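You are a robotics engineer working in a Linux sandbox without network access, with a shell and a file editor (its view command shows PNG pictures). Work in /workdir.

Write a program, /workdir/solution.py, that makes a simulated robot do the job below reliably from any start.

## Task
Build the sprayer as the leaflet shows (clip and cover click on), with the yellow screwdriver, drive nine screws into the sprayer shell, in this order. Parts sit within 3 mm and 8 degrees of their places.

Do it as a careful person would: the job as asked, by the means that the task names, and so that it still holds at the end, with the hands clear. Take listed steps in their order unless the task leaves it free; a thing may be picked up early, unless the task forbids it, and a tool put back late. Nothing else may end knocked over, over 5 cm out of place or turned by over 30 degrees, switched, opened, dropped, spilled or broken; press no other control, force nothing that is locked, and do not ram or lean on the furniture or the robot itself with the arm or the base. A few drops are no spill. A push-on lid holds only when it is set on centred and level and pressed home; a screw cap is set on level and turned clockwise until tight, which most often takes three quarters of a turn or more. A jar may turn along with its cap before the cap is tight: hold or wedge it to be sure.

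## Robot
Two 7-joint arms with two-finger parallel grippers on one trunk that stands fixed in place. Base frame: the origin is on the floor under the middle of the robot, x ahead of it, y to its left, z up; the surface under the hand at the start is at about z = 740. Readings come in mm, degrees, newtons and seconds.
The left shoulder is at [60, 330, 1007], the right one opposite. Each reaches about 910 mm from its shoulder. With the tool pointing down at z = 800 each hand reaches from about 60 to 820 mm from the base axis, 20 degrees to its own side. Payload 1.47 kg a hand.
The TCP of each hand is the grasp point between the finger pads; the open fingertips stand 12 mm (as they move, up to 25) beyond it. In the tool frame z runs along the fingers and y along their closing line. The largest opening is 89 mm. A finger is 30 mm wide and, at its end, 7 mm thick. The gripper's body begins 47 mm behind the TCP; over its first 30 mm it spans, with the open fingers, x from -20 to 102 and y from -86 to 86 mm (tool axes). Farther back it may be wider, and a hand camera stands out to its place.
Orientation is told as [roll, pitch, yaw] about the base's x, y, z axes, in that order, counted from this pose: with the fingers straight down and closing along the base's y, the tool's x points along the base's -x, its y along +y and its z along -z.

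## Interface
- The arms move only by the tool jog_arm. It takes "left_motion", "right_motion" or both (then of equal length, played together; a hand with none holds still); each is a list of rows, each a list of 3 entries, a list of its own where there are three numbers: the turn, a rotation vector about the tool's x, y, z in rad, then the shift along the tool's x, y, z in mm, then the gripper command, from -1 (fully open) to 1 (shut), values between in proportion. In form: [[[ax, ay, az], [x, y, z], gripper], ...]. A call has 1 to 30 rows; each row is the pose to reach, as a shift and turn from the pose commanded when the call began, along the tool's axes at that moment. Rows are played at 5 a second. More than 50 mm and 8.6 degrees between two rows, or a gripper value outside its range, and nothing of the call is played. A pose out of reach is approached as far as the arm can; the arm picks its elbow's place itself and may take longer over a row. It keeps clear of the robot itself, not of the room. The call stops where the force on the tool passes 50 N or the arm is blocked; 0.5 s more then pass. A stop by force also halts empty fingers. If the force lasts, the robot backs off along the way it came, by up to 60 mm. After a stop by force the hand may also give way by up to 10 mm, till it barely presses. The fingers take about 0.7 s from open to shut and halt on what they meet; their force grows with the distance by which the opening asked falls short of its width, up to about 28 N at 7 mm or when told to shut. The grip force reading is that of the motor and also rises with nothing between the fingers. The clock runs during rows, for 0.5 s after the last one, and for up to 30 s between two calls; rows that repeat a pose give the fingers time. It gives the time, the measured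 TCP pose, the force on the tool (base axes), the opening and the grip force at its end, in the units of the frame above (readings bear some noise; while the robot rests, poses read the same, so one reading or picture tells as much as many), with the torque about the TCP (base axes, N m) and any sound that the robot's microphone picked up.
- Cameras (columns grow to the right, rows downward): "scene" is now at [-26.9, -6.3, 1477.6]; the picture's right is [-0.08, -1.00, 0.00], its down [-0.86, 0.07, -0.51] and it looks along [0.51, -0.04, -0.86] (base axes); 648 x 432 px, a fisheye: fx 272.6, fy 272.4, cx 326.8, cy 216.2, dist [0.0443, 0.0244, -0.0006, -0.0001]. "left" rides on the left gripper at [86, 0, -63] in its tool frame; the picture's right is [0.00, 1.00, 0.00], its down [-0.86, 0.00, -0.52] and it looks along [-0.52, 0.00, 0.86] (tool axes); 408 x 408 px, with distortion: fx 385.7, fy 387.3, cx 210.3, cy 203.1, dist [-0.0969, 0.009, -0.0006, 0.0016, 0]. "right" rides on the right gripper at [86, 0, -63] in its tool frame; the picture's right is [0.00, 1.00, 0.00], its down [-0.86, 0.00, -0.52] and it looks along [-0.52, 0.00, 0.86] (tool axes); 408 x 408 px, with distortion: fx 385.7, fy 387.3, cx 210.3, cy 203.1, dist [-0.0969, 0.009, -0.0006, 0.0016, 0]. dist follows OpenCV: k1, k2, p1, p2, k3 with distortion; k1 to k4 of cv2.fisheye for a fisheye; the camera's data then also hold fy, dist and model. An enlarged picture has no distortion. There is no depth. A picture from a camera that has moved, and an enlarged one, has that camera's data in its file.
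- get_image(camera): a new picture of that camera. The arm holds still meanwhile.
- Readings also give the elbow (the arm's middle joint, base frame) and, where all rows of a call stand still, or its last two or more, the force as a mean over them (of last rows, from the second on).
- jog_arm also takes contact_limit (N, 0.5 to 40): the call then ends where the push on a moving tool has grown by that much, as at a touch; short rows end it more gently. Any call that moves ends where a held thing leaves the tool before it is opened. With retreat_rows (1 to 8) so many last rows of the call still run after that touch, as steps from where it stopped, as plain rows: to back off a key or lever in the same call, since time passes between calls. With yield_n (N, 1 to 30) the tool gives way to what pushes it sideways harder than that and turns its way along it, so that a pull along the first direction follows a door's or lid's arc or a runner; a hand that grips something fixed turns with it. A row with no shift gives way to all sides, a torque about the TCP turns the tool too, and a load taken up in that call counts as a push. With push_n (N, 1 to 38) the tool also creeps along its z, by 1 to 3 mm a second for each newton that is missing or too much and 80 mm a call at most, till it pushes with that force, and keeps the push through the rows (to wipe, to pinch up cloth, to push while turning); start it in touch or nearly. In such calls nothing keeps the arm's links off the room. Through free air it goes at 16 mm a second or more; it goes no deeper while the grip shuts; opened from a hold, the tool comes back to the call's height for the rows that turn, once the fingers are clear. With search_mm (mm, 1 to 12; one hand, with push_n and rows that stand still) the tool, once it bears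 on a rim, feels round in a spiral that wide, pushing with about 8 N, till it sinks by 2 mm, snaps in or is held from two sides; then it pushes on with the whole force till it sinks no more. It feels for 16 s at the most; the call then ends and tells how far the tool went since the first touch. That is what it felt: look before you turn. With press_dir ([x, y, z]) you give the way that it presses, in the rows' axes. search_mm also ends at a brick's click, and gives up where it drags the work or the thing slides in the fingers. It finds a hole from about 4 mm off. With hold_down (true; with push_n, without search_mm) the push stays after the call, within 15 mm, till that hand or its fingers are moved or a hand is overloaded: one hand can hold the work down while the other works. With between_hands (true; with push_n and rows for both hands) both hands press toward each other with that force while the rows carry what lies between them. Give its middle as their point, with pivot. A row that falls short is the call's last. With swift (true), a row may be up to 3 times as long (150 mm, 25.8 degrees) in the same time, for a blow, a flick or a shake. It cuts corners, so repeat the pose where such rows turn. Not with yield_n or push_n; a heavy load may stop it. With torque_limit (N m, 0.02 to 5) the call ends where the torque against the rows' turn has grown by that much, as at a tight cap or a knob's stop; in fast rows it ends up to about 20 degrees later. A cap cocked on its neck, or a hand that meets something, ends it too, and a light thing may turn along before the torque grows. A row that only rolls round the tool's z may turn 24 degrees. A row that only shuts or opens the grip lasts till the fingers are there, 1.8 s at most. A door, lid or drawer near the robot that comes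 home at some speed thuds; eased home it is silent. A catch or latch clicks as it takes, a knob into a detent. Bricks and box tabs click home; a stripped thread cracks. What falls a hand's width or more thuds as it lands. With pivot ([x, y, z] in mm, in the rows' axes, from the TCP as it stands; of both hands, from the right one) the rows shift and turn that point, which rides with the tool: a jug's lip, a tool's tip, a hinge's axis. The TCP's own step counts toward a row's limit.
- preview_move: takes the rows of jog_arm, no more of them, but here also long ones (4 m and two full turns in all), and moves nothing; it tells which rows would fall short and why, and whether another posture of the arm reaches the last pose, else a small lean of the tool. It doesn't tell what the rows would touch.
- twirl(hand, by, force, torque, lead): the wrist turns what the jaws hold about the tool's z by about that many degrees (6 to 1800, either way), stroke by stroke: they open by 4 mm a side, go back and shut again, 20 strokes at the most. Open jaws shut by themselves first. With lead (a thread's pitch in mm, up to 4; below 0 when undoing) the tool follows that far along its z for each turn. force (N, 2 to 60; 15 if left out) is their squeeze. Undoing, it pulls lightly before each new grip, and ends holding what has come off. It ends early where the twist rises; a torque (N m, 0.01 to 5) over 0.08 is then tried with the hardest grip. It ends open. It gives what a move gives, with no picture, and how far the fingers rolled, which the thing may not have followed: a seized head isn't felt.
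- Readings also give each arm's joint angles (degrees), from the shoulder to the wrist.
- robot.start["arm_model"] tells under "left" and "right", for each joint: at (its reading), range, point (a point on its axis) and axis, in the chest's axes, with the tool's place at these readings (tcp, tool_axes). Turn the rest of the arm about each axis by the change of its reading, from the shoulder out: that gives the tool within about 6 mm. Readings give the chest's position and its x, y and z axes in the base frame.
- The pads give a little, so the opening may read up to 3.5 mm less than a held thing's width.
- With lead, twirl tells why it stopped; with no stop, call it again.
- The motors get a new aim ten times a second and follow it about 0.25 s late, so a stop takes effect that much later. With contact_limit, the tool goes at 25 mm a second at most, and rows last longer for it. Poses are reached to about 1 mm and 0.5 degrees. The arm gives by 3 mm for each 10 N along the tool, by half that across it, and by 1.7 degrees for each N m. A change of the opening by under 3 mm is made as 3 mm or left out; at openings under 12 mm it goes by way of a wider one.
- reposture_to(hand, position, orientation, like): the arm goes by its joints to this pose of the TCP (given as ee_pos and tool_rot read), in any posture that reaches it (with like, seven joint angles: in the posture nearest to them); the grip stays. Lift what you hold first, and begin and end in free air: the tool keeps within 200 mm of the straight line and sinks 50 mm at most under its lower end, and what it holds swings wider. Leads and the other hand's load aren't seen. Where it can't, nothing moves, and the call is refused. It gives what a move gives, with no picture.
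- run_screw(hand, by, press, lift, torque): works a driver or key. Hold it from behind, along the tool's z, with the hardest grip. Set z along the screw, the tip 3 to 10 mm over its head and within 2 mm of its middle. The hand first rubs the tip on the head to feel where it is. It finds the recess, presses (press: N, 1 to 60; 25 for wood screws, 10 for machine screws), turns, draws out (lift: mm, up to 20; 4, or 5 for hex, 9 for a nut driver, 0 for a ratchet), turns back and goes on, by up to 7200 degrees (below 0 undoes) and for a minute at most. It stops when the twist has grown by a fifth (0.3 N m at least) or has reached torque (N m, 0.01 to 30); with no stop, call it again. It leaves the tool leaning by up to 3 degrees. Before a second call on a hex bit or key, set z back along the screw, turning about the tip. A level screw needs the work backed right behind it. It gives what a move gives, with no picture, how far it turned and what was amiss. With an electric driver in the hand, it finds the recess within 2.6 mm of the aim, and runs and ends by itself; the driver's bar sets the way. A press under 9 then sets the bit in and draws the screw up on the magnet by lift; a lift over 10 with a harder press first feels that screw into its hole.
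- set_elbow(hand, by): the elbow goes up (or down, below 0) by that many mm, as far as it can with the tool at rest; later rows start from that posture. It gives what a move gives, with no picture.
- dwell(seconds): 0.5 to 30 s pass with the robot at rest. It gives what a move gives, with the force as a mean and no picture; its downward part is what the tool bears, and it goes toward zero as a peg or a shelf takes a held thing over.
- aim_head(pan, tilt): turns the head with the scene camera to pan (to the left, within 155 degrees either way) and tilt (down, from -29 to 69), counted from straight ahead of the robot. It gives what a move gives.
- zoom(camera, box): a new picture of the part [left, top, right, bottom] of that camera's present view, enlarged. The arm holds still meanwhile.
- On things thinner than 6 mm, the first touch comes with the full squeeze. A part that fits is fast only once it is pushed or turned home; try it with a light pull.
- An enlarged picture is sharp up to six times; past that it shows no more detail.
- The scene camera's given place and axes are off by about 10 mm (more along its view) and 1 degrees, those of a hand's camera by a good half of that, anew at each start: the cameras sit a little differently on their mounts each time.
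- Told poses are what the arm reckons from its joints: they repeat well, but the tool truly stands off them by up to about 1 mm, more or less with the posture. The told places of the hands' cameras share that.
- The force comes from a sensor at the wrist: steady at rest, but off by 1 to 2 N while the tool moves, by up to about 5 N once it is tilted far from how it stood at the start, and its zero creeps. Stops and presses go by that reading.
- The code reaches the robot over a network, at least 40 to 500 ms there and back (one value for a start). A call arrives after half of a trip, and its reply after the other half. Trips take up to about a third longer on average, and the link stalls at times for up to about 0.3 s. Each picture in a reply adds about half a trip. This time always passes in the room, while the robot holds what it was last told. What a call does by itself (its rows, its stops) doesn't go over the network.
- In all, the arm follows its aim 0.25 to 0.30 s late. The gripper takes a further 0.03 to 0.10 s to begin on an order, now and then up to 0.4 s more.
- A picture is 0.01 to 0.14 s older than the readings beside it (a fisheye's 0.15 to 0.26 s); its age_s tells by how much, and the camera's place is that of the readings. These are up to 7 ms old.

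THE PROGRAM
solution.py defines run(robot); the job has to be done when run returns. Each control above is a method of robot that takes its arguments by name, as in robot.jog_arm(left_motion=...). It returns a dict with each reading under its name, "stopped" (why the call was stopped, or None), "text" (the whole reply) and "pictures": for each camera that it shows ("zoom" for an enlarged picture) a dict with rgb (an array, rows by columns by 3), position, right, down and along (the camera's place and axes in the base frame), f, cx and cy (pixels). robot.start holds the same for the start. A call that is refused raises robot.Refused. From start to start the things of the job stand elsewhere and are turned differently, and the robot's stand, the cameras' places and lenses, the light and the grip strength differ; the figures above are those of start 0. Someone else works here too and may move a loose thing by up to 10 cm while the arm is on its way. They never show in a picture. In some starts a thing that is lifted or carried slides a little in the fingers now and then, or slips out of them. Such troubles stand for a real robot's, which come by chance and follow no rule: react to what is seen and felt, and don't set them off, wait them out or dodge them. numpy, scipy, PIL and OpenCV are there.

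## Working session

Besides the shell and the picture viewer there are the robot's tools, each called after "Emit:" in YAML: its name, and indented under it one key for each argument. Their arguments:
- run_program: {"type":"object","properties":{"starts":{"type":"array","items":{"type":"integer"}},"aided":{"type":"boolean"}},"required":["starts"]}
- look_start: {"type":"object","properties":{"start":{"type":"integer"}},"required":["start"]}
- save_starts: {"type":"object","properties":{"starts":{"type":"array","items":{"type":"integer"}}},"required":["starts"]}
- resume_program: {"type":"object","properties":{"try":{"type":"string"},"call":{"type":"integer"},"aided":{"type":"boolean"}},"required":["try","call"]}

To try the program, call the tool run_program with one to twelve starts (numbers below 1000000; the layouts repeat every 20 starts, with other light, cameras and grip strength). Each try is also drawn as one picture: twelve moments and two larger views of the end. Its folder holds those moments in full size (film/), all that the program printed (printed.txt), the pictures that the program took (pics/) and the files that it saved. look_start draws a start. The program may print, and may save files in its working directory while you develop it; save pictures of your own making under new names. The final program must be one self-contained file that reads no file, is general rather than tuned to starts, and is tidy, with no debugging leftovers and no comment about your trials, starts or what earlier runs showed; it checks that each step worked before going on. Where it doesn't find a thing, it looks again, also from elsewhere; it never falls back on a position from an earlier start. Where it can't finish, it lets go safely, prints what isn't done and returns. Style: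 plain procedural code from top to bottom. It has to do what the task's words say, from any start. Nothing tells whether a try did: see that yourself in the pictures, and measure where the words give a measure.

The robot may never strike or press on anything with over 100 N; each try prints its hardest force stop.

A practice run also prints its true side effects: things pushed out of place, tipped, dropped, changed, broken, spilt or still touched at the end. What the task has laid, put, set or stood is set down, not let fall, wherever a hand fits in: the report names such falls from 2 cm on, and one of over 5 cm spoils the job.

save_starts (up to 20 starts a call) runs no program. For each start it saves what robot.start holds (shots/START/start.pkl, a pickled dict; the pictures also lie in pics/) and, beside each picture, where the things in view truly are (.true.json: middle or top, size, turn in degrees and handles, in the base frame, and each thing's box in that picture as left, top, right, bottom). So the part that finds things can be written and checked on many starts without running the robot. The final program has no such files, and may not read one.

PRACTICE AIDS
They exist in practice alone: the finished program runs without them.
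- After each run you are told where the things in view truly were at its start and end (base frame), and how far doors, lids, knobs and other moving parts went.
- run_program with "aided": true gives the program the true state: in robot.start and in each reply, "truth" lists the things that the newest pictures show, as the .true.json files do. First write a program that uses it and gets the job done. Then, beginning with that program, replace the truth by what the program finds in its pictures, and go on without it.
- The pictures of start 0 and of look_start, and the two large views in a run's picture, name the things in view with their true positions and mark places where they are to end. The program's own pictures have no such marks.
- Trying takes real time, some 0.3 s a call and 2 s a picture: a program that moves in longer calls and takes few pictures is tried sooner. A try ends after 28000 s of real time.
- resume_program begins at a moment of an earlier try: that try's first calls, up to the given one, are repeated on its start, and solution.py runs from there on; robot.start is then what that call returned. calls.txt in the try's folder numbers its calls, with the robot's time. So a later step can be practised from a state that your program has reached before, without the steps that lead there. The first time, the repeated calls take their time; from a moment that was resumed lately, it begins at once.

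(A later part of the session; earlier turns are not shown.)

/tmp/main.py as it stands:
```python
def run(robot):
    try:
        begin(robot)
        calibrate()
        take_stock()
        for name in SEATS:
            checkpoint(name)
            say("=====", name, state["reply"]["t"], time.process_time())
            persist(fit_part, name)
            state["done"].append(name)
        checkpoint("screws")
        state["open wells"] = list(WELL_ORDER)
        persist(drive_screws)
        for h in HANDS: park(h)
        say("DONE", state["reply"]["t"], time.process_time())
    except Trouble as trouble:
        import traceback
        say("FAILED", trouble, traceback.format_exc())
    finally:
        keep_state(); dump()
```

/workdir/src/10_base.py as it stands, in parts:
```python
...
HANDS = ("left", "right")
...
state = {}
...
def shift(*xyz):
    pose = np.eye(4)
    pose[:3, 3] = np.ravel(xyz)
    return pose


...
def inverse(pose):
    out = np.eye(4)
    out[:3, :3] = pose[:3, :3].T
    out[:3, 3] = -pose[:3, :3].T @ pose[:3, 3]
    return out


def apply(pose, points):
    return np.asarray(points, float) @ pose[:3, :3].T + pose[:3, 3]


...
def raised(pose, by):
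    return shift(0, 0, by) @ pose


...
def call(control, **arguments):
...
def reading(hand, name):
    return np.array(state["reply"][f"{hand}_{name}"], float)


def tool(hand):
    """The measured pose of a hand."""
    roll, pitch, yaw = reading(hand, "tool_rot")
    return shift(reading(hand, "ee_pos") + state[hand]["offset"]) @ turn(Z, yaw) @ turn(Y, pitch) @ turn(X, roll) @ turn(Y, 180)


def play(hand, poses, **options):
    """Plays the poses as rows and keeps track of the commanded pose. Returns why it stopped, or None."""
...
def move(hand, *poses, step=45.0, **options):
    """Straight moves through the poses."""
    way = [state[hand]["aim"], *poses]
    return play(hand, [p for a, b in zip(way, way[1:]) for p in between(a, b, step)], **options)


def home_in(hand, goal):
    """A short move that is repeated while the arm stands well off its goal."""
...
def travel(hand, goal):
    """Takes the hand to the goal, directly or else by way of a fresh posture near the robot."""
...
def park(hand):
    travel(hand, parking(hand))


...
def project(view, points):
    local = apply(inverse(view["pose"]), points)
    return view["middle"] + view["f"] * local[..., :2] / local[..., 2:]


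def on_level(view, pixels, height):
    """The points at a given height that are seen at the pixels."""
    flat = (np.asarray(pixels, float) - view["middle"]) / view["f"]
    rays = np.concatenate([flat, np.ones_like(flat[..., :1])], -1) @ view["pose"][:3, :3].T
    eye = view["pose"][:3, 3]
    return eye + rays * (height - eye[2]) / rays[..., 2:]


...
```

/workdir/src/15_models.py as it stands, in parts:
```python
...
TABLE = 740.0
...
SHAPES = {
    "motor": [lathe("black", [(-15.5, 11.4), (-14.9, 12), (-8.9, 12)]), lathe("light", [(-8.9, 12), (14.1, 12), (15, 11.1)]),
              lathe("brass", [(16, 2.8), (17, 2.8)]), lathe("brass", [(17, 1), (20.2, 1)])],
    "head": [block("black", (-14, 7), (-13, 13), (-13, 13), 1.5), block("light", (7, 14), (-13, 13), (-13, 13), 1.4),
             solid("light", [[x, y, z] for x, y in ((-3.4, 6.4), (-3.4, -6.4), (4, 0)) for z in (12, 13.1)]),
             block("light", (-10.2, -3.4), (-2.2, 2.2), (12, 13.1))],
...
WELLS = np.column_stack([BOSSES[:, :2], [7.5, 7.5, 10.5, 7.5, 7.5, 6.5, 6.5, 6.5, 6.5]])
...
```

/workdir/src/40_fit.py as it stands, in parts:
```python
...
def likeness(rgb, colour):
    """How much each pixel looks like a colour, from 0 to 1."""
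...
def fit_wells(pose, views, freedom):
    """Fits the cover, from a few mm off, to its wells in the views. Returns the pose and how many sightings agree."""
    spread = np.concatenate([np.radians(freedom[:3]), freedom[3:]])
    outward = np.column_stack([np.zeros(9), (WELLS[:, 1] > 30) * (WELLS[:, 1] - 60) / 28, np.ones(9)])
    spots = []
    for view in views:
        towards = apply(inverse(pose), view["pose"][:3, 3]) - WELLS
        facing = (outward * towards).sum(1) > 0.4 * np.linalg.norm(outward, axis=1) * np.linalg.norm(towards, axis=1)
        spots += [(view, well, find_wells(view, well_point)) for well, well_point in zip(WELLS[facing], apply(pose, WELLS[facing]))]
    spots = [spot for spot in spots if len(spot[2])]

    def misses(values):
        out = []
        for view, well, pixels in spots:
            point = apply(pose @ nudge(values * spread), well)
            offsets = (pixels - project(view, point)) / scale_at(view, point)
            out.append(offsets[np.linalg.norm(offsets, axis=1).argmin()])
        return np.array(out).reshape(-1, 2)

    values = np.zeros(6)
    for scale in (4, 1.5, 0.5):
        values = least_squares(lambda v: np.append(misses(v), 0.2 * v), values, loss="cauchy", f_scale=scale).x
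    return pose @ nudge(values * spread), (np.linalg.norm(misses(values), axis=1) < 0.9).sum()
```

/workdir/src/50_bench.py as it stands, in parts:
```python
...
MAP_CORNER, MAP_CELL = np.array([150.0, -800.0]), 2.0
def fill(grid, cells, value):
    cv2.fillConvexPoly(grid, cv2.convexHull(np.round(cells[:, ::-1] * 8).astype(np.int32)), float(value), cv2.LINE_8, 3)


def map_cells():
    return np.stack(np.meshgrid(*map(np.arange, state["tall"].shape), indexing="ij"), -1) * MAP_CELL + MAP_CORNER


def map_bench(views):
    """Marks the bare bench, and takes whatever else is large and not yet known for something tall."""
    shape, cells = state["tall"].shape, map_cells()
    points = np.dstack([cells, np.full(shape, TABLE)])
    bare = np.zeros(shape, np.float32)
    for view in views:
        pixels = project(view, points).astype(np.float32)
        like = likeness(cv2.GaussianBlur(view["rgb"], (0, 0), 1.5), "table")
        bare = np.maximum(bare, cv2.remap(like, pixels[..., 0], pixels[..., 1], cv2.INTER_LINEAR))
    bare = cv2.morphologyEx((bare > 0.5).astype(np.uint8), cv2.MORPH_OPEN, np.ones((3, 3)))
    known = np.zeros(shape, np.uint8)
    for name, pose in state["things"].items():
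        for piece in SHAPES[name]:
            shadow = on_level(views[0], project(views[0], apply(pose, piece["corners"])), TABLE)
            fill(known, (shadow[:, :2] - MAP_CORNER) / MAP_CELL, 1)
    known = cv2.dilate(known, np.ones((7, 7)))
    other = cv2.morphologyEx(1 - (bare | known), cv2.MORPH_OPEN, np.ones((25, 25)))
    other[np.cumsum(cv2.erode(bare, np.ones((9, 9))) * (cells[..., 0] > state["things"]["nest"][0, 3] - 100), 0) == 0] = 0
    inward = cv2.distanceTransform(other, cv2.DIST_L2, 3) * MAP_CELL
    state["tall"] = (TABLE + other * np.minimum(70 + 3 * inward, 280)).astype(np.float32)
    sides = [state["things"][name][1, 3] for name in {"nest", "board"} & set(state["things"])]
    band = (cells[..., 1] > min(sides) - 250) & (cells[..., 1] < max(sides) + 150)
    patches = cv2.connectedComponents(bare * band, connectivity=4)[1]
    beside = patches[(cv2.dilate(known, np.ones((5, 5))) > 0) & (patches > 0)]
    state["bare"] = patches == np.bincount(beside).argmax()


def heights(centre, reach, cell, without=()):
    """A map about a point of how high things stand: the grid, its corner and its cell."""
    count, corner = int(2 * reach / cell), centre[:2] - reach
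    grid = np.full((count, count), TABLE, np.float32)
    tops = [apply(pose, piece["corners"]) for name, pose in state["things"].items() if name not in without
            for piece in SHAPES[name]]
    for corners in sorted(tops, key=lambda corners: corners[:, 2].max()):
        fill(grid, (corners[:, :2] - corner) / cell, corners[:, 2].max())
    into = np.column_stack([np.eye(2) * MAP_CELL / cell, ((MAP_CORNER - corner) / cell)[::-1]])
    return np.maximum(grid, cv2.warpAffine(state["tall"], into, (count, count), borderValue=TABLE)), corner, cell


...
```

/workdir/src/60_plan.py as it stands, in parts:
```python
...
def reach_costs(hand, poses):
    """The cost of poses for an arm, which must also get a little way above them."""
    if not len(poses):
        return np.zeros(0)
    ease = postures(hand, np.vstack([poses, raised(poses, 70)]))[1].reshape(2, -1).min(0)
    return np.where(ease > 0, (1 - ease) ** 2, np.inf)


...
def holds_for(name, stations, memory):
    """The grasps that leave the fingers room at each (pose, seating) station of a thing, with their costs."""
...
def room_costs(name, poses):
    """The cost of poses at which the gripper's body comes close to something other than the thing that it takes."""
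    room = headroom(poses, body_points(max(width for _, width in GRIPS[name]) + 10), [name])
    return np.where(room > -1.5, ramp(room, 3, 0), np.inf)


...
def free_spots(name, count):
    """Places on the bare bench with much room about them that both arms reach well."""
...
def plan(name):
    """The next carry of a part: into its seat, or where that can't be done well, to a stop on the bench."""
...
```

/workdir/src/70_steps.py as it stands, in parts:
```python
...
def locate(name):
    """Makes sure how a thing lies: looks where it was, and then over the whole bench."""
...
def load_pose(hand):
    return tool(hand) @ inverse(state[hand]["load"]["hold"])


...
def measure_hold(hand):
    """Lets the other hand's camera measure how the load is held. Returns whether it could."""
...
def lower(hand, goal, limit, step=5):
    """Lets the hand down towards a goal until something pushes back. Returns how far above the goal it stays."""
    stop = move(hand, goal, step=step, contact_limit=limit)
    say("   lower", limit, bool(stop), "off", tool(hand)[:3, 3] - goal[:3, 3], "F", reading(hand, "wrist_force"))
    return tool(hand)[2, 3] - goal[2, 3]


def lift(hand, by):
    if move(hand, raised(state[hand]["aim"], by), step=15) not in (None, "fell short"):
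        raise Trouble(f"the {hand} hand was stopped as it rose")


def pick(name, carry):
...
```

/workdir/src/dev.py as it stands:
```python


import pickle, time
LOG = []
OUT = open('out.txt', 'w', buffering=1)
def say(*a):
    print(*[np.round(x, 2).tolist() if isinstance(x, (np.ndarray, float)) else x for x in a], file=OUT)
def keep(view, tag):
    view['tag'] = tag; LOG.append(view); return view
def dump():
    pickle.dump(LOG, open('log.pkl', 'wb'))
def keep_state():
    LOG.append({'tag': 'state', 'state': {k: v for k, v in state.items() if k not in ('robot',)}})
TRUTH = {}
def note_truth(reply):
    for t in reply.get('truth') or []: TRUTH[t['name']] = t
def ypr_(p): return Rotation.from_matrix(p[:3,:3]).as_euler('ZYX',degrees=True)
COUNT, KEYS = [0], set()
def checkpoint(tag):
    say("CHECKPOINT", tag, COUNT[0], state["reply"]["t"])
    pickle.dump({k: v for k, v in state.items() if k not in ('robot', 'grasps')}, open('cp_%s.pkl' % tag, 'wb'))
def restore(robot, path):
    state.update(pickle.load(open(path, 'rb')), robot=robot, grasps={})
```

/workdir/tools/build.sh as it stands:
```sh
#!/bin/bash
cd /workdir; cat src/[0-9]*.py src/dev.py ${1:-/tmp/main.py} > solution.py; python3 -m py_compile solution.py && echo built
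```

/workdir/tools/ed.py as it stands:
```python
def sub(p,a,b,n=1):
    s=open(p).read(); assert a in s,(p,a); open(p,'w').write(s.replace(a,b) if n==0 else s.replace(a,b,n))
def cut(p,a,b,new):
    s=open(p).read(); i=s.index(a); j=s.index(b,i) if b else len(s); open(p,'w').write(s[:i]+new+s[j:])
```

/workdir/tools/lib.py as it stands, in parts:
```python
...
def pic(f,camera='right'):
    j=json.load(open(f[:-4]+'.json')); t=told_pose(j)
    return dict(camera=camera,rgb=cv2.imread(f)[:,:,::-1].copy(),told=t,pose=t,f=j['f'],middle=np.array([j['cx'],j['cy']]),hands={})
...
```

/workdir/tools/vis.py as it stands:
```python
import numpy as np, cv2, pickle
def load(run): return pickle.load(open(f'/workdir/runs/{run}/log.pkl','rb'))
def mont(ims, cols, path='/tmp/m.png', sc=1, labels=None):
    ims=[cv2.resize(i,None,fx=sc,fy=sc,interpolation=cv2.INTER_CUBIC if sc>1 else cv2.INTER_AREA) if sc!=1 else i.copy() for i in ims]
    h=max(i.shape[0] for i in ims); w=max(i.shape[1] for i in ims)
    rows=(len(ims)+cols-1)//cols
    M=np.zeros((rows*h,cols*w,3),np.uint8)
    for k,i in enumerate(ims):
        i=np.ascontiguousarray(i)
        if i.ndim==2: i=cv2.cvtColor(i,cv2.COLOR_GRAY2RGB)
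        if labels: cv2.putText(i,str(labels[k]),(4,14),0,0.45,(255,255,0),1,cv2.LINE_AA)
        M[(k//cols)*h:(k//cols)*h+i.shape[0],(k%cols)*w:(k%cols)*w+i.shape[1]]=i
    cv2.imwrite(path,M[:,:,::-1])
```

```bash
cd /workdir && cat > /tmp/a.py <<'E'
exec(open('/workdir/tools/lib.py').read())
state.update(pickle.load(open('runs/021_start2/cp_clip.pkl','rb')), grasps={})
print({k:v[:3,3].round() for k,v in state['things'].items()})
ch=heights(np.array([600,0]),800,2)
g=ch[0]; im=np.clip((g-740)*1.5,0,255).astype(np.uint8)[::-1,::-1]
im=cv2.applyColorMap(im,cv2.COLORMAP_JET)[150:650]
b=(state['bare']*255).astype(np.uint8)[::-1,::-1]
cv2.imwrite('/tmp/m.png',np.vstack([im,cv2.cvtColor(b,cv2.COLOR_GRAY2BGR)]))
name='clip'; start=state['things'][name]
print(free_spots(name,4))
mem={}
o=holds_for(name,[(start,False)],mem); print(len(o))
holds=np.array([x['hold'] for x in o]); rc=room_costs(name,start@holds); print(np.isfinite(rc).sum())
for h in HANDS: print(h,np.isfinite(rc+reach_costs(h,start@holds)).sum(), np.isfinite(reach_costs(h,start@holds)).sum())
E
python3 /tmp/a.py
```

```text
{'shell': array([504.,   1., 772.]), 'nest': array([504.,   1., 772.]), 'cover': array([ 462., -274.,  754.]), 'driver': array([ 728., -186.,  756.]), 'holder': array([ 604., -189.,  774.]), 'cell': array([487., 399., 757.]), 'red': array([496., 338., 762.]), 'black': array([448., 352., 762.]), 'filter': array([555., 369., 758.]), 'lamp': array([516., 234., 761.]), 'green': array([581., 219., 763.]), 'jet': array([538., 311., 755.]), 'board': array([526., 306., 746.]), 'clip': array([687.,  46., 746.]), 'switch': array([304.,   2., 750.]), 'motor': array([564.,  77., 779.]), 'head': array([564.,  42., 779.])}
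[array([326., -52.]), array([328.,  68.]), array([ 326., -172.]), array([328., 188.])]
54
0
left 0 38
right 0 12
```

View /tmp/m.png

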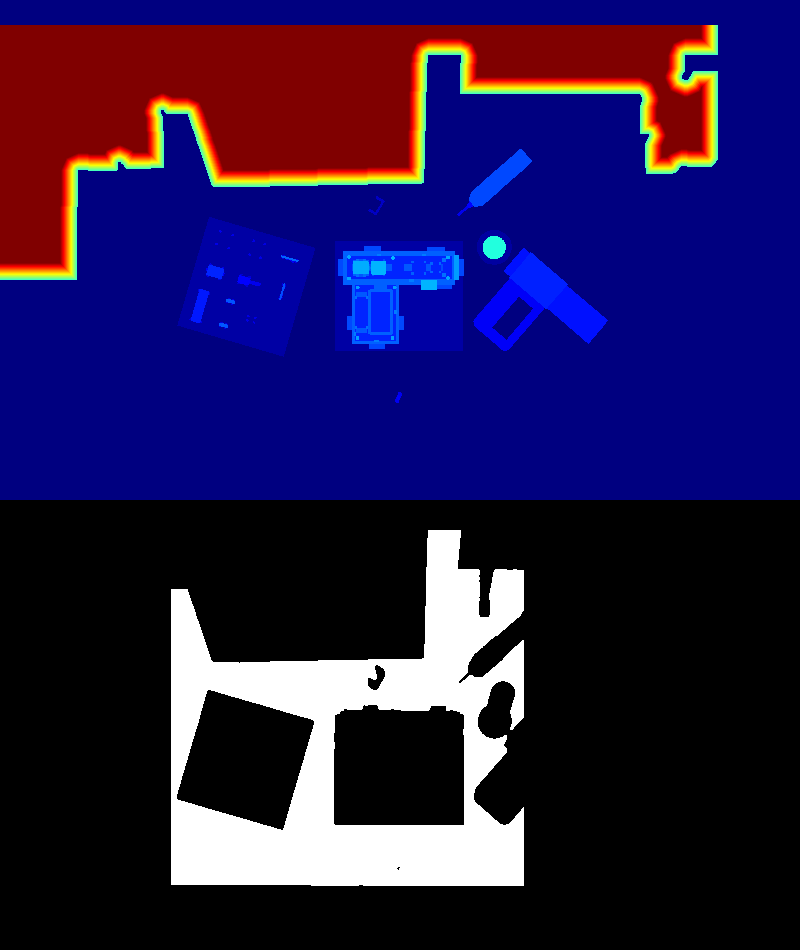

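View /workdir/runs/021_start2/film.png

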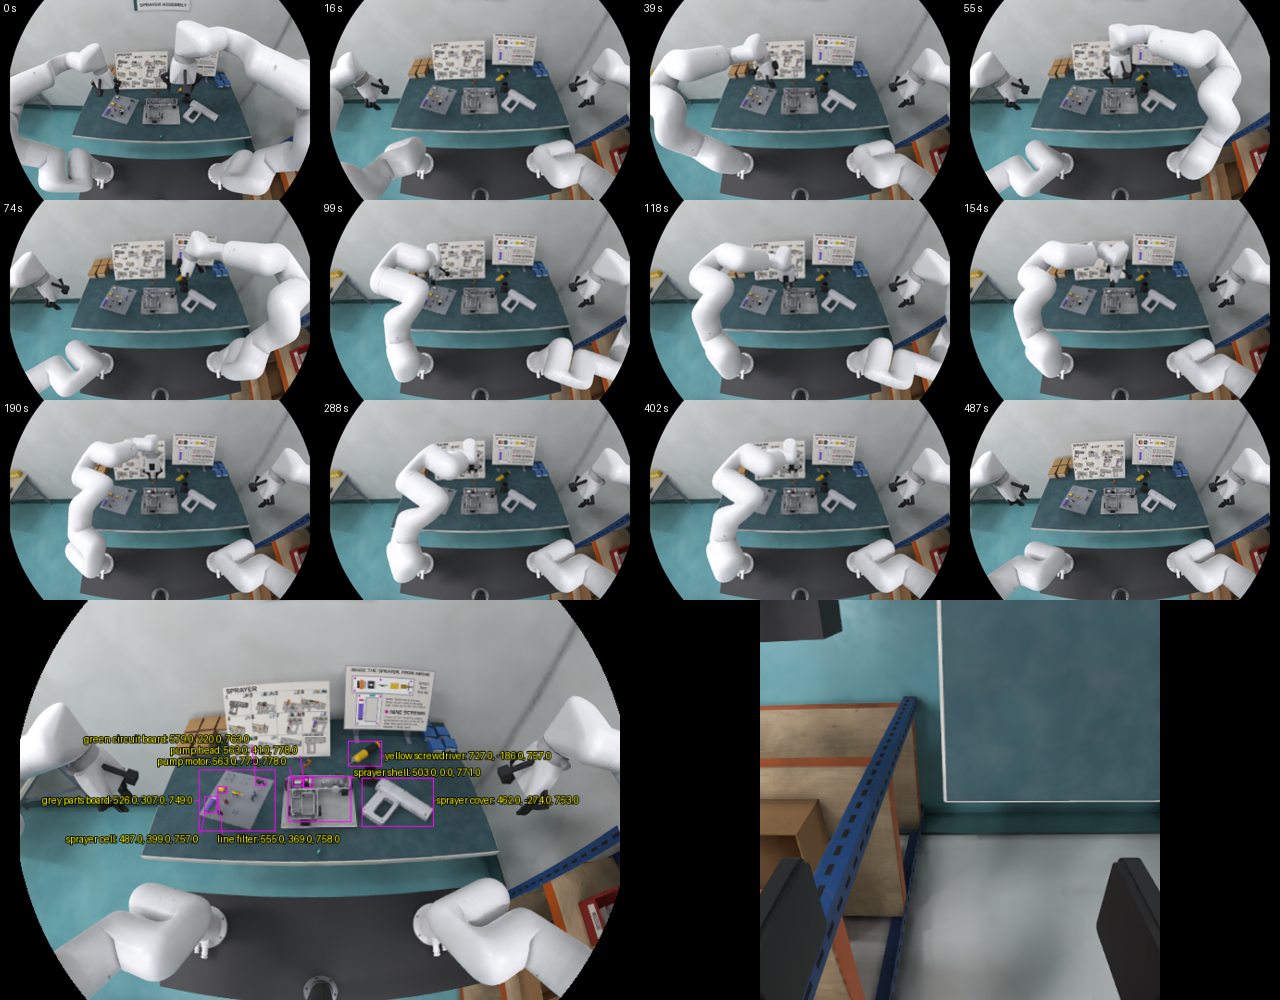

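```bash
cd /workdir && ls shots | head -30; python3 - <<'E'
import json,glob
for s in range(20):
    fs=glob.glob(f'shots/{s}/pics/*.true.json')+glob.glob(f'shots/{s}/*.true.json')
    seen={}
    for f in fs:
        j=json.load(open(f))
        for t in (j if isinstance(j,list) else j.get('things',[])):
            seen.setdefault(t['name'],t)
    print(s,[(k,{a:b for a,b in v.items() if a not in('name','box')}) for k,v in seen.items() if 'leaf' in k or 'sign' in k or 'sheet' in k], [ (k,v.get('middle')) for k,v in seen.items() if 'clip' in k or 'screwdriver' in k or 'head' in k or 'switch' in k])
E
```

```text
0
1
10
11
12
13
14
15
16
17
18
19
2
3
4
5
6
7
8
9
0 [('leaflet', {'centre': [819.0, 9.0, 873.0], 'size': [420.0, 193.0, 265.0], 'yaw': -79.0, 'tilt': 0, 'foot_top_z': [740.0, 1005.0]})] [('pump head', None), ('teal micro switch', None), ('orange motor clip', None), ('yellow screwdriver', None)]
1 [('leaflet', {'centre': [756.0, 82.0, 873.0], 'size': [420.0, 193.0, 265.0], 'yaw': -84.0, 'tilt': 0, 'foot_top_z': [740.0, 1005.0]})] [('pump head', None), ('teal micro switch', None), ('orange motor clip', None), ('yellow screwdriver', None)]
2 [('leaflet', {'centre': [822.0, 164.0, 873.0], 'size': [420.0, 193.0, 265.0], 'yaw': -89.0, 'tilt': 0, 'foot_top_z': [740.0, 1005.0]})] [('pump head', None), ('teal micro switch', None), ('orange motor clip', None), ('yellow screwdriver', None)]
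3 [] [('pump head', None), ('teal micro switch', None), ('orange motor clip', None), ('yellow screwdriver', None)]
4 [] [('pump head', None), ('orange motor clip', None), ('yellow screwdriver', None)]
5 [('leaflet', {'centre': [862.0, 34.0, 873.0], 'size': [420.0, 193.0, 265.0], 'yaw': -89.0, 'tilt': 0, 'foot_top_z': [740.0, 1005.0]})] [('pump head', None), ('teal micro switch', None), ('orange motor clip', None), ('yellow screwdriver', None)]
6 [] [('pump head', None), ('teal micro switch', None), ('orange motor clip', None), ('yellow screwdriver', None)]
7 [] [('pump head', None), ('teal micro switch', None), ('orange motor clip', None), ('yellow screwdriver', None)]
8 [] [('pump head', None), ('teal micro switch', None), ('orange motor clip', None), ('yellow screwdriver', None)]
9 [] [('pump head', None), ('teal micro switch', None), ('orange motor clip', None), ('yellow screwdriver', None)]
10 [] [('pump head', None), ('teal micro switch', None), ('orange motor clip', None), ('yellow screwdriver', None)]
11 [('leaflet', {'centre': [774.0, 88.0, 873.0], 'size': [420.0, 193.0, 265.0], 'yaw': -93.0, 'tilt': 0, 'foot_top_z': [740.0, 1005.0]})] [('pump head', None), ('orange motor clip', None), ('yellow screwdriver', None)]
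12 [('leaflet', {'centre': [801.0, 5.0, 873.0], 'size': [420.0, 193.0, 265.0], 'yaw': -98.0, 'tilt': 0, 'foot_top_z': [740.0, 1005.0]})] [('pump head', None), ('teal micro switch', None), ('yellow screwdriver', None)]
13 [('leaflet', {'centre': [785.0, -42.0, 873.0], 'size': [420.0, 193.0, 265.0], 'yaw': -91.0, 'tilt': 0, 'foot_top_z': [740.0, 1005.0]})] [('pump head', None), ('orange motor clip', None), ('yellow screwdriver', None)]
14 [] [('pump head', None), ('teal micro switch', None), ('orange motor clip', None), ('yellow screwdriver', None)]
15 [('leaflet', {'centre': [769.0, 2.0, 873.0], 'size': [420.0, 193.0, 265.0], 'yaw': -92.0, 'tilt': 0, 'foot_top_z': [740.0, 1005.0]})] [('pump head', None), ('orange motor clip', None), ('yellow screwdriver', None)]
16 [] [('pump head', None), ('teal micro switch', None), ('orange motor clip', None), ('yellow screwdriver', None)]
17 [('leaflet', {'centre': [736.0, 33.0, 873.0], 'size': [420.0, 193.0, 265.0], 'yaw': -88.0, 'tilt': 0, 'foot_top_z': [740.0, 1005.0]})] [('pump head', None), ('teal micro switch', None), ('orange motor clip', None), ('yellow screwdriver', None)]
18 [] [('pump head', None), ('teal micro switch', None), ('orange motor clip', None), ('yellow screwdriver', None)]
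19 [] [('pump head', None), ('teal micro switch', None), ('orange motor clip', None), ('yellow screwdriver', None)]
```

```bash
cd /workdir && cat > /tmp/a.py <<'E'
exec(open('/workdir/tools/lib.py').read())
L=pickle.load(open('runs/021_start2/log.pkl','rb'))
print([v['tag'] for v in L][:40])
import os
fs=sorted(glob.glob('runs/021_start2/pics/*.png')); print(len(fs), fs[:30])
E
python3 /tmp/a.py; cat tools/vis.py; python3 - <<'E'
import cv2,numpy as np
ims=[np.hstack([cv2.resize(cv2.imread(f'/workdir/shots/{s}/pics/000_{c}.png'),(204,204)) for c in('left','right')]) for s in range(20)]
cv2.imwrite('/tmp/m.png',np.vstack([np.hstack(ims[i:i+4]) for i in range(0,20,4)]))
E
```

```text
['motor', 'motor', 'motor', 'motor', 'motor', 'watch motor', 'watch motor', 'motor', 'motor', 'head', 'head', 'head', 'head', 'head', 'head', 'head', 'clip', 'clip', 'clip', 'clip', 'clip', 'clip', 'clip', 'clip', 'clip', 'clip', 'clip', 'clip', 'clip', 'clip', 'clip', 'clip', 'state']
105 ['runs/021_start2/pics/000_left.png', 'runs/021_start2/pics/000_right.png', 'runs/021_start2/pics/000_scene.png', 'runs/021_start2/pics/006_scene.png', 'runs/021_start2/pics/007_zoom.png', 'runs/021_start2/pics/008_zoom.png', 'runs/021_start2/pics/009_zoom.png', 'runs/021_start2/pics/010_zoom.png', 'runs/021_start2/pics/011_zoom.png', 'runs/021_start2/pics/012_zoom.png', 'runs/021_start2/pics/013_zoom.png', 'runs/021_start2/pics/014_zoom.png', 'runs/021_start2/pics/015_zoom.png', 'runs/021_start2/pics/016_zoom.png', 'runs/021_start2/pics/017_zoom.png', 'runs/021_start2/pics/020_zoom.png', 'runs/021_start2/pics/021_zoom.png', 'runs/021_start2/pics/022_zoom.png', 'runs/021_start2/pics/023_zoom.png', 'runs/021_start2/pics/026_zoom.png', 'runs/021_start2/pics/027_zoom.png', 'runs/021_start2/pics/028_zoom.png',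 'runs/021_start2/pics/029_zoom.png', 'runs/021_start2/pics/032_zoom.png', 'runs/021_start2/pics/033_zoom.png', 'runs/021_start2/pics/034_zoom.png', 'runs/021_start2/pics/035_zoom.png', 'runs/021_start2/pics/038_zoom.png', 'runs/021_start2/pics/039_zoom.png', 'runs/021_start2/pics/040_zoom.png']
import numpy as np, cv2, pickle
def load(run): return pickle.load(open(f'/workdir/runs/{run}/log.pkl','rb'))
def mont(ims, cols, path='/tmp/m.png', sc=1, labels=None):
    ims=[cv2.resize(i,None,fx=sc,fy=sc,interpolation=cv2.INTER_CUBIC if sc>1 else cv2.INTER_AREA) if sc!=1 else i.copy() for i in ims]
    h=max(i.shape[0] for i in ims); w=max(i.shape[1] for i in ims)
    rows=(len(ims)+cols-1)//cols
    M=np.zeros((rows*h,cols*w,3),np.uint8)
    for k,i in enumerate(ims):
        i=np.ascontiguousarray(i)
        if i.ndim==2: i=cv2.cvtColor(i,cv2.COLOR_GRAY2RGB)
        if labels: cv2.putText(i,str(labels[k]),(4,14),0,0.45,(255,255,0),1,cv2.LINE_AA)
        M[(k//cols)*h:(k//cols)*h+i.shape[0],(k%cols)*w:(k%cols)*w+i.shape[1]]=i
    cv2.imwrite(path,M[:,:,::-1])
```

View /tmp/m.png

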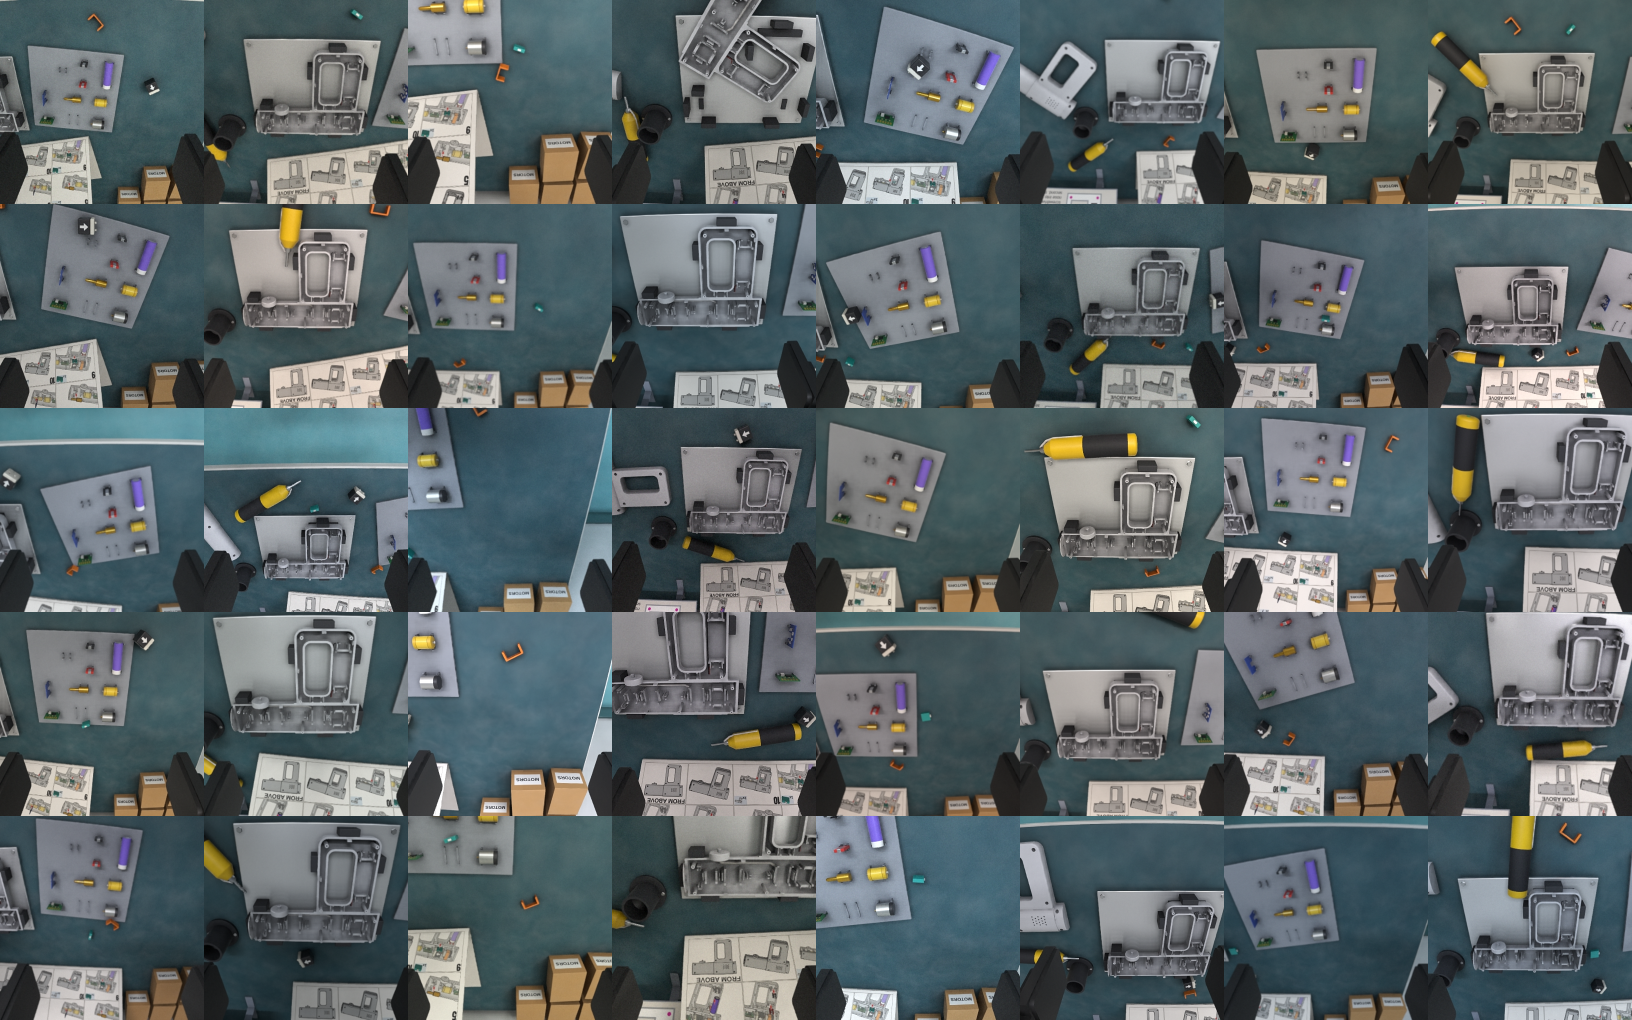

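```bash
cd /workdir && cat > /tmp/a.py <<'E'
exec(open('/workdir/tools/lib.py').read())
ims=[pic(f'runs/021_start2/pics/0{k}_zoom.png','scene')['rgb'] for k in (12,13,14,15,16)]
a=pic('shots/2/pics/000_right.png')['rgb']
mont(ims+[a],3)
print(ims[0].shape)
E
python3 /tmp/a.py
```

```text
(648, 648, 3)
```

View /tmp/m.png

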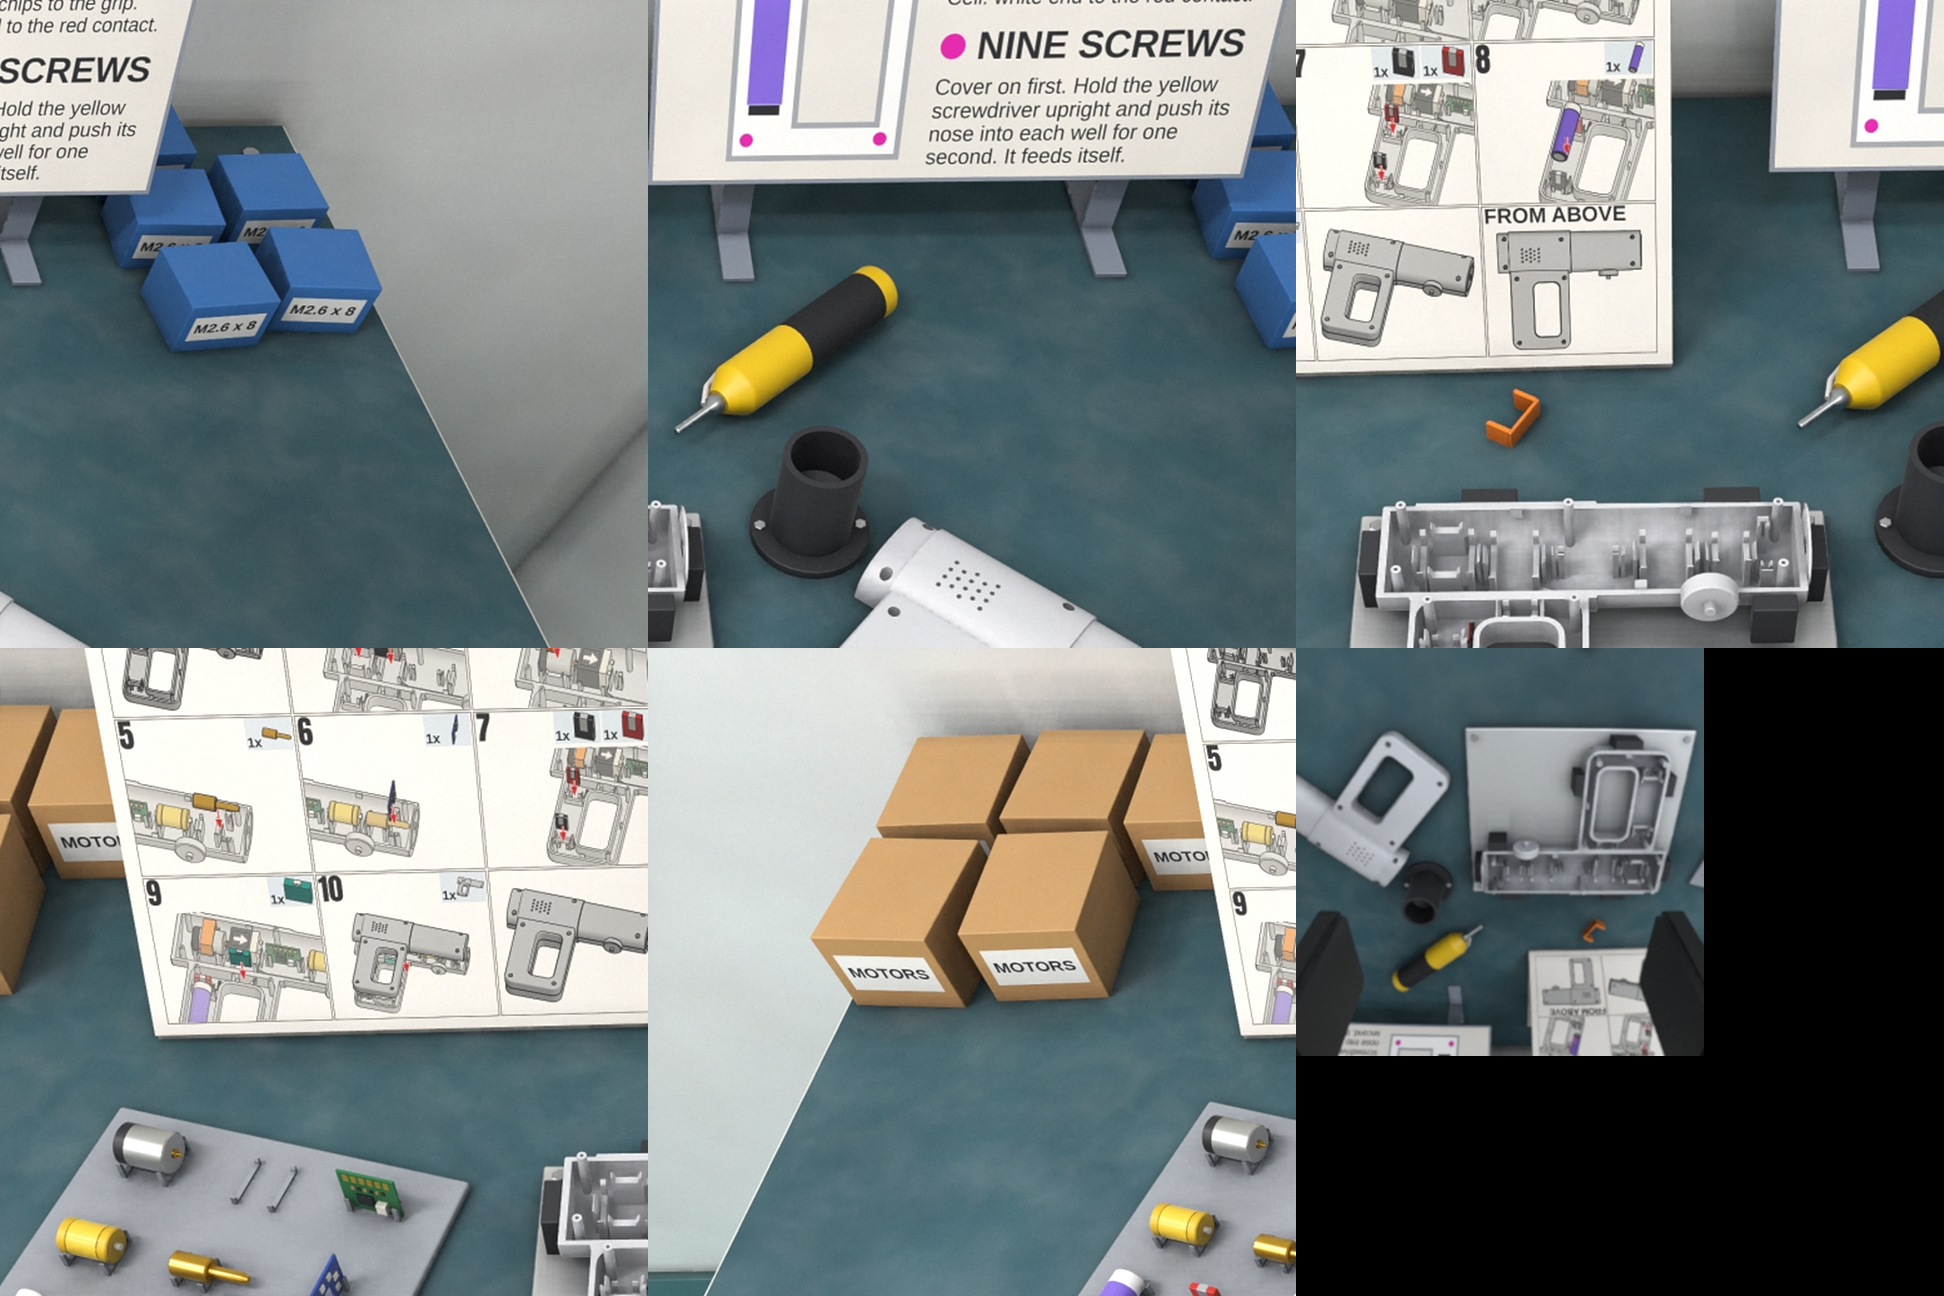

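```bash
cd /workdir && python3 - <<'E'
exec(open('/workdir/tools/ed.py').read())
p='src/50_bench.py'
cut(p,'def map_bench(views):','def heights(','''def map_bench(views):
    """Marks the bare bench, and takes whatever else is large and not yet known for something tall.

    Paper counts as the sloping leaflet, and the back of the bench, where signs stand, is out of bounds.
    """
    shape, cells, nest = state["tall"].shape, map_cells(), state["things"]["nest"]
    points = np.dstack([cells, np.full(shape, TABLE)])
    bare, paper = np.zeros((2, *shape), np.uint8)
    for view in views:
        pixels, smooth = project(view, points).astype(np.float32), cv2.GaussianBlur(view["rgb"], (0, 0), 1.5)
        for mask, colour in ((bare, "table"), (paper, "light")):
            mask |= cv2.remap(likeness(smooth, colour), pixels[..., 0], pixels[..., 1], cv2.INTER_LINEAR) > 0.5
    bare = cv2.morphologyEx(bare, cv2.MORPH_OPEN, np.ones((3, 3)))
    known = np.zeros(shape, np.uint8)
    for name, pose in state["things"].items():
        for piece in SHAPES[name]:
            shadow = on_level(views[0], project(views[0], apply(pose, piece["corners"])), TABLE)
            fill(known, (shadow[:, :2] - MAP_CORNER) / MAP_CELL, 1)
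    known = cv2.dilate(known, np.ones((7, 7)))
    unknown = cv2.morphologyEx(1 - (bare | known), cv2.MORPH_OPEN, np.ones((25, 25)))
    unknown[np.cumsum(cv2.erode(bare, np.ones((9, 9))) * (cells[..., 0] > nest[0, 3] - 100), 0) == 0] = 0
    foot = np.where(cv2.blur(paper * unknown * 1.0, (41, 41)) > 0.6 * cv2.blur(unknown * 1.0, (41, 41)), 8, 70)
    tall = unknown * np.minimum(foot + 2.8 * MAP_CELL * cv2.distanceTransform(unknown, cv2.DIST_L2, 5), 280)
    state["tall"] = (TABLE + np.where(cells[..., 0] > nest[0, 3] + 350, 350, tall)).astype(np.float32)
    sides = [state["things"][name][1, 3] for name in {"nest", "board"} & set(state["things"])]
    band = (cells[..., 1] > min(sides) - 400) & (cells[..., 1] < max(sides) + 150)
    patches = cv2.connectedComponents(bare * band, connectivity=4)[1]
    beside = patches[(cv2.dilate(known, np.ones((5, 5))) > 0) & (patches > 0)]
    state["bare"] = patches == np.bincount(beside).argmax()


''')
p='src/40_fit.py'
sub(p,'''        facing = (outward * towards).sum(1) > 0.4 * np.linalg.norm(outward, axis=1) * np.linalg.norm(towards, axis=1)
''','''        facing = (outward * towards).sum(1) > 0.4 * np.linalg.norm(outward, axis=1) * np.linalg.norm(towards, axis=1)
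        facing &= in_sight(view, apply(pose, WELLS))
''')
p='src/10_base.py'
sub(p,'''def on_level(view''','''def in_sight(view, points):
    pixels = project(view, points)
    return (apply(inverse(view["pose"]), points)[..., 2] > 50) & ((pixels > 0) & (pixels < view["rgb"].shape[1::-1])).all(-1)


def on_level(view''')
E
cat > /tmp/drop.py <<'E'
def run(robot):
    restore(robot,'/workdir/runs/021_start0/cp_motor.pkl')
    try:
        for name, step, dest in (("motor",45,(400,420)),("filter",15,(400,100)),("cell",45,(400,330)),("jet",15,(380,200))):
            locate(name)
            carry = plan(name); hand=carry["hand"]
            pick(name, carry)
            a=state[hand]["aim"]
            lift(hand,10)
            a=state[hand]["aim"]
            # start of a straight carry along -y, over bare bench at x=400
            s=shift(dest[0]-a[0,3],dest[1]+135-a[1,3],0)@a
            move(hand,s)
            n=int(270/step)
            rows=[[[0,0,0],(s[:3,:3].T@np.array([0,-step*(k+1),0])).tolist(), 1 if (k+1)*step<100 else 0] for k in range(n)]
            r=call("jog_arm",**{hand+"_motion":rows})
            say(name,r["stopped"],tool(hand)[:3,3])
            state[hand].update(load=None,grip=0,aim=tool(hand))
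            lift(hand,60); park(hand)
            r=call("get_image",camera="scene")
            say([(t["name"],t.get("centre")) for t in r["truth"] if any(w in t["name"] for w in ("pump motor","filter","cell","jet"))])
    finally:
        keep_state(); dump()
E
tools/build.sh /tmp/drop.py
```

```text
built
```

Emit:
resume_program:
  try: "021_start0"
  call: 90
  aided: true

```text
start 0: the program ran to its end; ended at 201 s after 80 calls; force stops 0; side effects: none; picture: runs/022_start0/film.png
truly, at the start (base frame, mm): pump motor middle [628.0, 226.0, 760.0], turned -107.0 degrees; pump head middle [517.0, 357.0, 753.0], turned 29.0 degrees; green circuit board middle [612.0, 91.0, 763.0], turned -96.0 degrees; line filter middle [562.0, 233.0, 758.0], turned -107.0 degrees; brass jet middle [554.0, 162.0, 755.0], turned 85.0 degrees; blue lamp board middle [547.0, 94.0, 761.0], turned -96.0 degrees; red contact middle [509.0, 192.0, 762.0], turned -96.0 degrees; black contact middle [459.0, 197.0, 762.0], turned -96.0 degrees; sprayer cell middle [489.0, 250.0, 757.0], turned -96.0 degrees; teal micro switch middle [400.0, -25.0, 750.0], turned 58.0 degrees; orange motor clip middle [373.0, 224.0, 746.0], turned 131.0 degrees; sprayer cover middle [447.0, -427.0, 753.0], turned -128.0 degrees; yellow screwdriver middle [699.0, -346.0, 757.0], turned -75.0 degrees; sprayer shell middle [553.0, -100.0, 771.0], turned -90.0 degrees; grey parts board middle [544.0, 166.0, 749.0], turned -96.0 degrees; leaflet middle [819.0, 9.0, 873.0], turned -79.0 degrees
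truly, at the end (base frame, mm): pump motor middle [404.0, 459.0, 752.0], turned 171.0 degrees; pump head middle [517.0, 357.0, 753.0], turned 29.0 degrees; green circuit board middle [612.0, 91.0, 763.0], turned -96.0 degrees; line filter middle [403.0, 147.0, 750.0], turned 175.0 degrees; brass jet middle [356.0, 254.0, 747.0], turned -115.0 degrees; blue lamp board middle [547.0, 94.0, 761.0], turned -96.0 degrees; red contact middle [509.0, 192.0, 762.0], turned -96.0 degrees; black contact middle [459.0, 197.0, 762.0], turned -96.0 degrees; sprayer cell middle [396.0, 315.0, 749.0], turned -96.0 degrees; orange motor clip middle [373.0, 224.0, 746.0], turned 131.0 degrees; sprayer cover middle [447.0, -427.0, 753.0], turned -128.0 degrees; yellow screwdriver middle [699.0, -346.0, 757.0], turned -75.0 degrees; sprayer shell middle [553.0, -100.0, 771.0], turned -90.0 degrees
```

```bash
cd /workdir && grep -v "home\|glance\|lower\|hover\|width\|inspect\|repost\|->" runs/022_start0/out.txt | cut -c1-260
```

```text
motor None [400.11, 284.98, 824.19]
[('pump motor', [404.0, 459.0, 752.0]), ('line filter', [562.0, 233.0, 758.0]), ('brass jet', [554.0, 162.0, 755.0]), ('sprayer cell', [489.0, 250.0, 757.0])]
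filter None [399.81, -36.02, 820.29]
[('pump motor', [404.0, 459.0, 752.0]), ('line filter', [403.0, 147.0, 750.0]), ('brass jet', [554.0, 162.0, 755.0]), ('sprayer cell', [489.0, 250.0, 757.0])]
cell None [400.71, 195.68, 815.49]
[('pump motor', [404.0, 459.0, 752.0]), ('line filter', [403.0, 147.0, 750.0]), ('brass jet', [554.0, 162.0, 755.0]), ('sprayer cell', [396.0, 315.0, 749.0])]
via (420, 260, 980)
jet None [379.89, 65.42, 815.19]
[('pump motor', [404.0, 459.0, 752.0]), ('line filter', [403.0, 147.0, 750.0]), ('brass jet', [356.0, 254.0, 747.0]), ('sprayer cell', [396.0, 315.0, 749.0])]
```

```bash
cd /workdir && grep CHECKPOINT runs/021_start6/out.txt runs/021_start3/out.txt | grep "cover\|screws"; cat > /tmp/t.py <<'E'
def run(robot):
    restore(robot,'/workdir/runs/021_start3/cp_cover.pkl')
    try:
        name="cover"
        locate(name); carry=plan(name); hand=carry["hand"]; pick(name,carry)
        goal, load = carry["goal"], state[hand]["load"]
        travel(hand, raised(goal @ load["hold"], 40))
        measure_hold(hand)
        for dx,dy,f in ((1.5,0,4),(-1.5,0,4),(0,1.5,4),(0,-1.5,4),(2,2,8),(-2,-2,8)):
            target = shift(dx,dy,0) @ goal @ load["hold"]
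            home_in(hand, raised(target, 22))
            high = lower(hand, raised(target, -3), 2.5) - 3
            say("first", dx,dy,f,high, load_pose(hand)[:3, 3] - goal[:3, 3])
            if high>4:
                t=state["reply"]["t"]
                play(hand,[state[hand]["aim"]]*3,push_n=f,search_mm=3,press_dir=(-tool(hand)[2, :3]).tolist())
                say("  searched", state["reply"]["t"]-t, load_pose(hand)[:3, 3] - goal[:3, 3], reading(hand,"wrist_force"), state["reply"]["text"][:400])
            if "snap" in state["heard"]: break
            lift(hand,30)
            measure_hold(hand)
    finally:
        keep_state(); dump()
E
tools/build.sh /tmp/t.py
```

```text
runs/021_start6/out.txt:CHECKPOINT cover 429 755.9
runs/021_start3/out.txt:CHECKPOINT cover 371 528.3
runs/021_start3/out.txt:CHECKPOINT screws 434 653.1
built
```

Emit:
resume_program:
  try: "021_start3"
  call: 371

```text
start 3: the program ran to its end; ended at 751 s after 93 calls; force stops 0; side effects: spr cover is still touched; picture: runs/023_start3/film.png
truly, at the start (base frame, mm): pump motor middle [640.0, 192.0, 760.0], turned -104.0 degrees; pump head middle [695.0, 105.0, 756.0], turned -31.0 degrees; green circuit board middle [641.0, 56.0, 763.0], turned -89.0 degrees; line filter middle [573.0, 191.0, 758.0], turned -104.0 degrees; brass jet middle [574.0, 120.0, 755.0], turned 92.0 degrees; blue lamp board middle [576.0, 51.0, 761.0], turned -89.0 degrees; red contact middle [526.0, 144.0, 762.0], turned -89.0 degrees; black contact middle [476.0, 143.0, 762.0], turned -89.0 degrees; sprayer cell middle [499.0, 199.0, 757.0], turned -89.0 degrees; teal micro switch middle [394.0, -132.0, 750.0], turned -39.0 degrees; orange motor clip middle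 [388.0, -248.0, 746.0], turned 128.0 degrees; sprayer cover middle [546.0, -547.0, 753.0], turned -126.0 degrees; yellow screwdriver middle [472.0, -351.0, 763.0], turned -49.0 degrees; sprayer shell middle [553.0, -200.0, 771.0], turned -90.0 degrees; grey parts board middle [564.0, 122.0, 749.0], turned -89.0 degrees
truly, at the end (base frame, mm): pump motor middle [614.0, -123.0, 778.0], turned 0.0 degrees; pump head middle [613.0, -159.0, 778.0], turned -90.0 degrees; green circuit board middle [611.0, -198.0, 777.0], turned -90.0 degrees; line filter middle [613.0, -238.0, 778.0], turned 0.0 degrees; brass jet middle [614.0, -283.0, 778.0], turned 0.0 degrees; blue lamp board middle [614.0, -290.0, 781.0], turned -90.0 degrees; red contact middle [560.0, -125.0, 777.0], turned -90.0 degrees; black contact middle [488.0, -125.0, 777.0], turned -90.0 degrees; sprayer cell middle [524.0, -125.0, 780.0], turned -90.0 degrees; orange motor clip middle [613.0, -123.0, 784.0], turned -90.0 degrees; sprayer cover middle [553.0, -200.0, 831.0], turned -90.0 degrees; yellow screwdriver middle [472.0, -351.0, 763.0], turned -49.0 degrees; sprayer shell middle [554.0, -200.0, 771.0], turned -90.0 degrees; grey parts board middle [564.0, 122.0, 749.0], turned -89.0 degrees; leaflet middle [886.0, -74.0, 873.0], turned -93.0 degrees
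```

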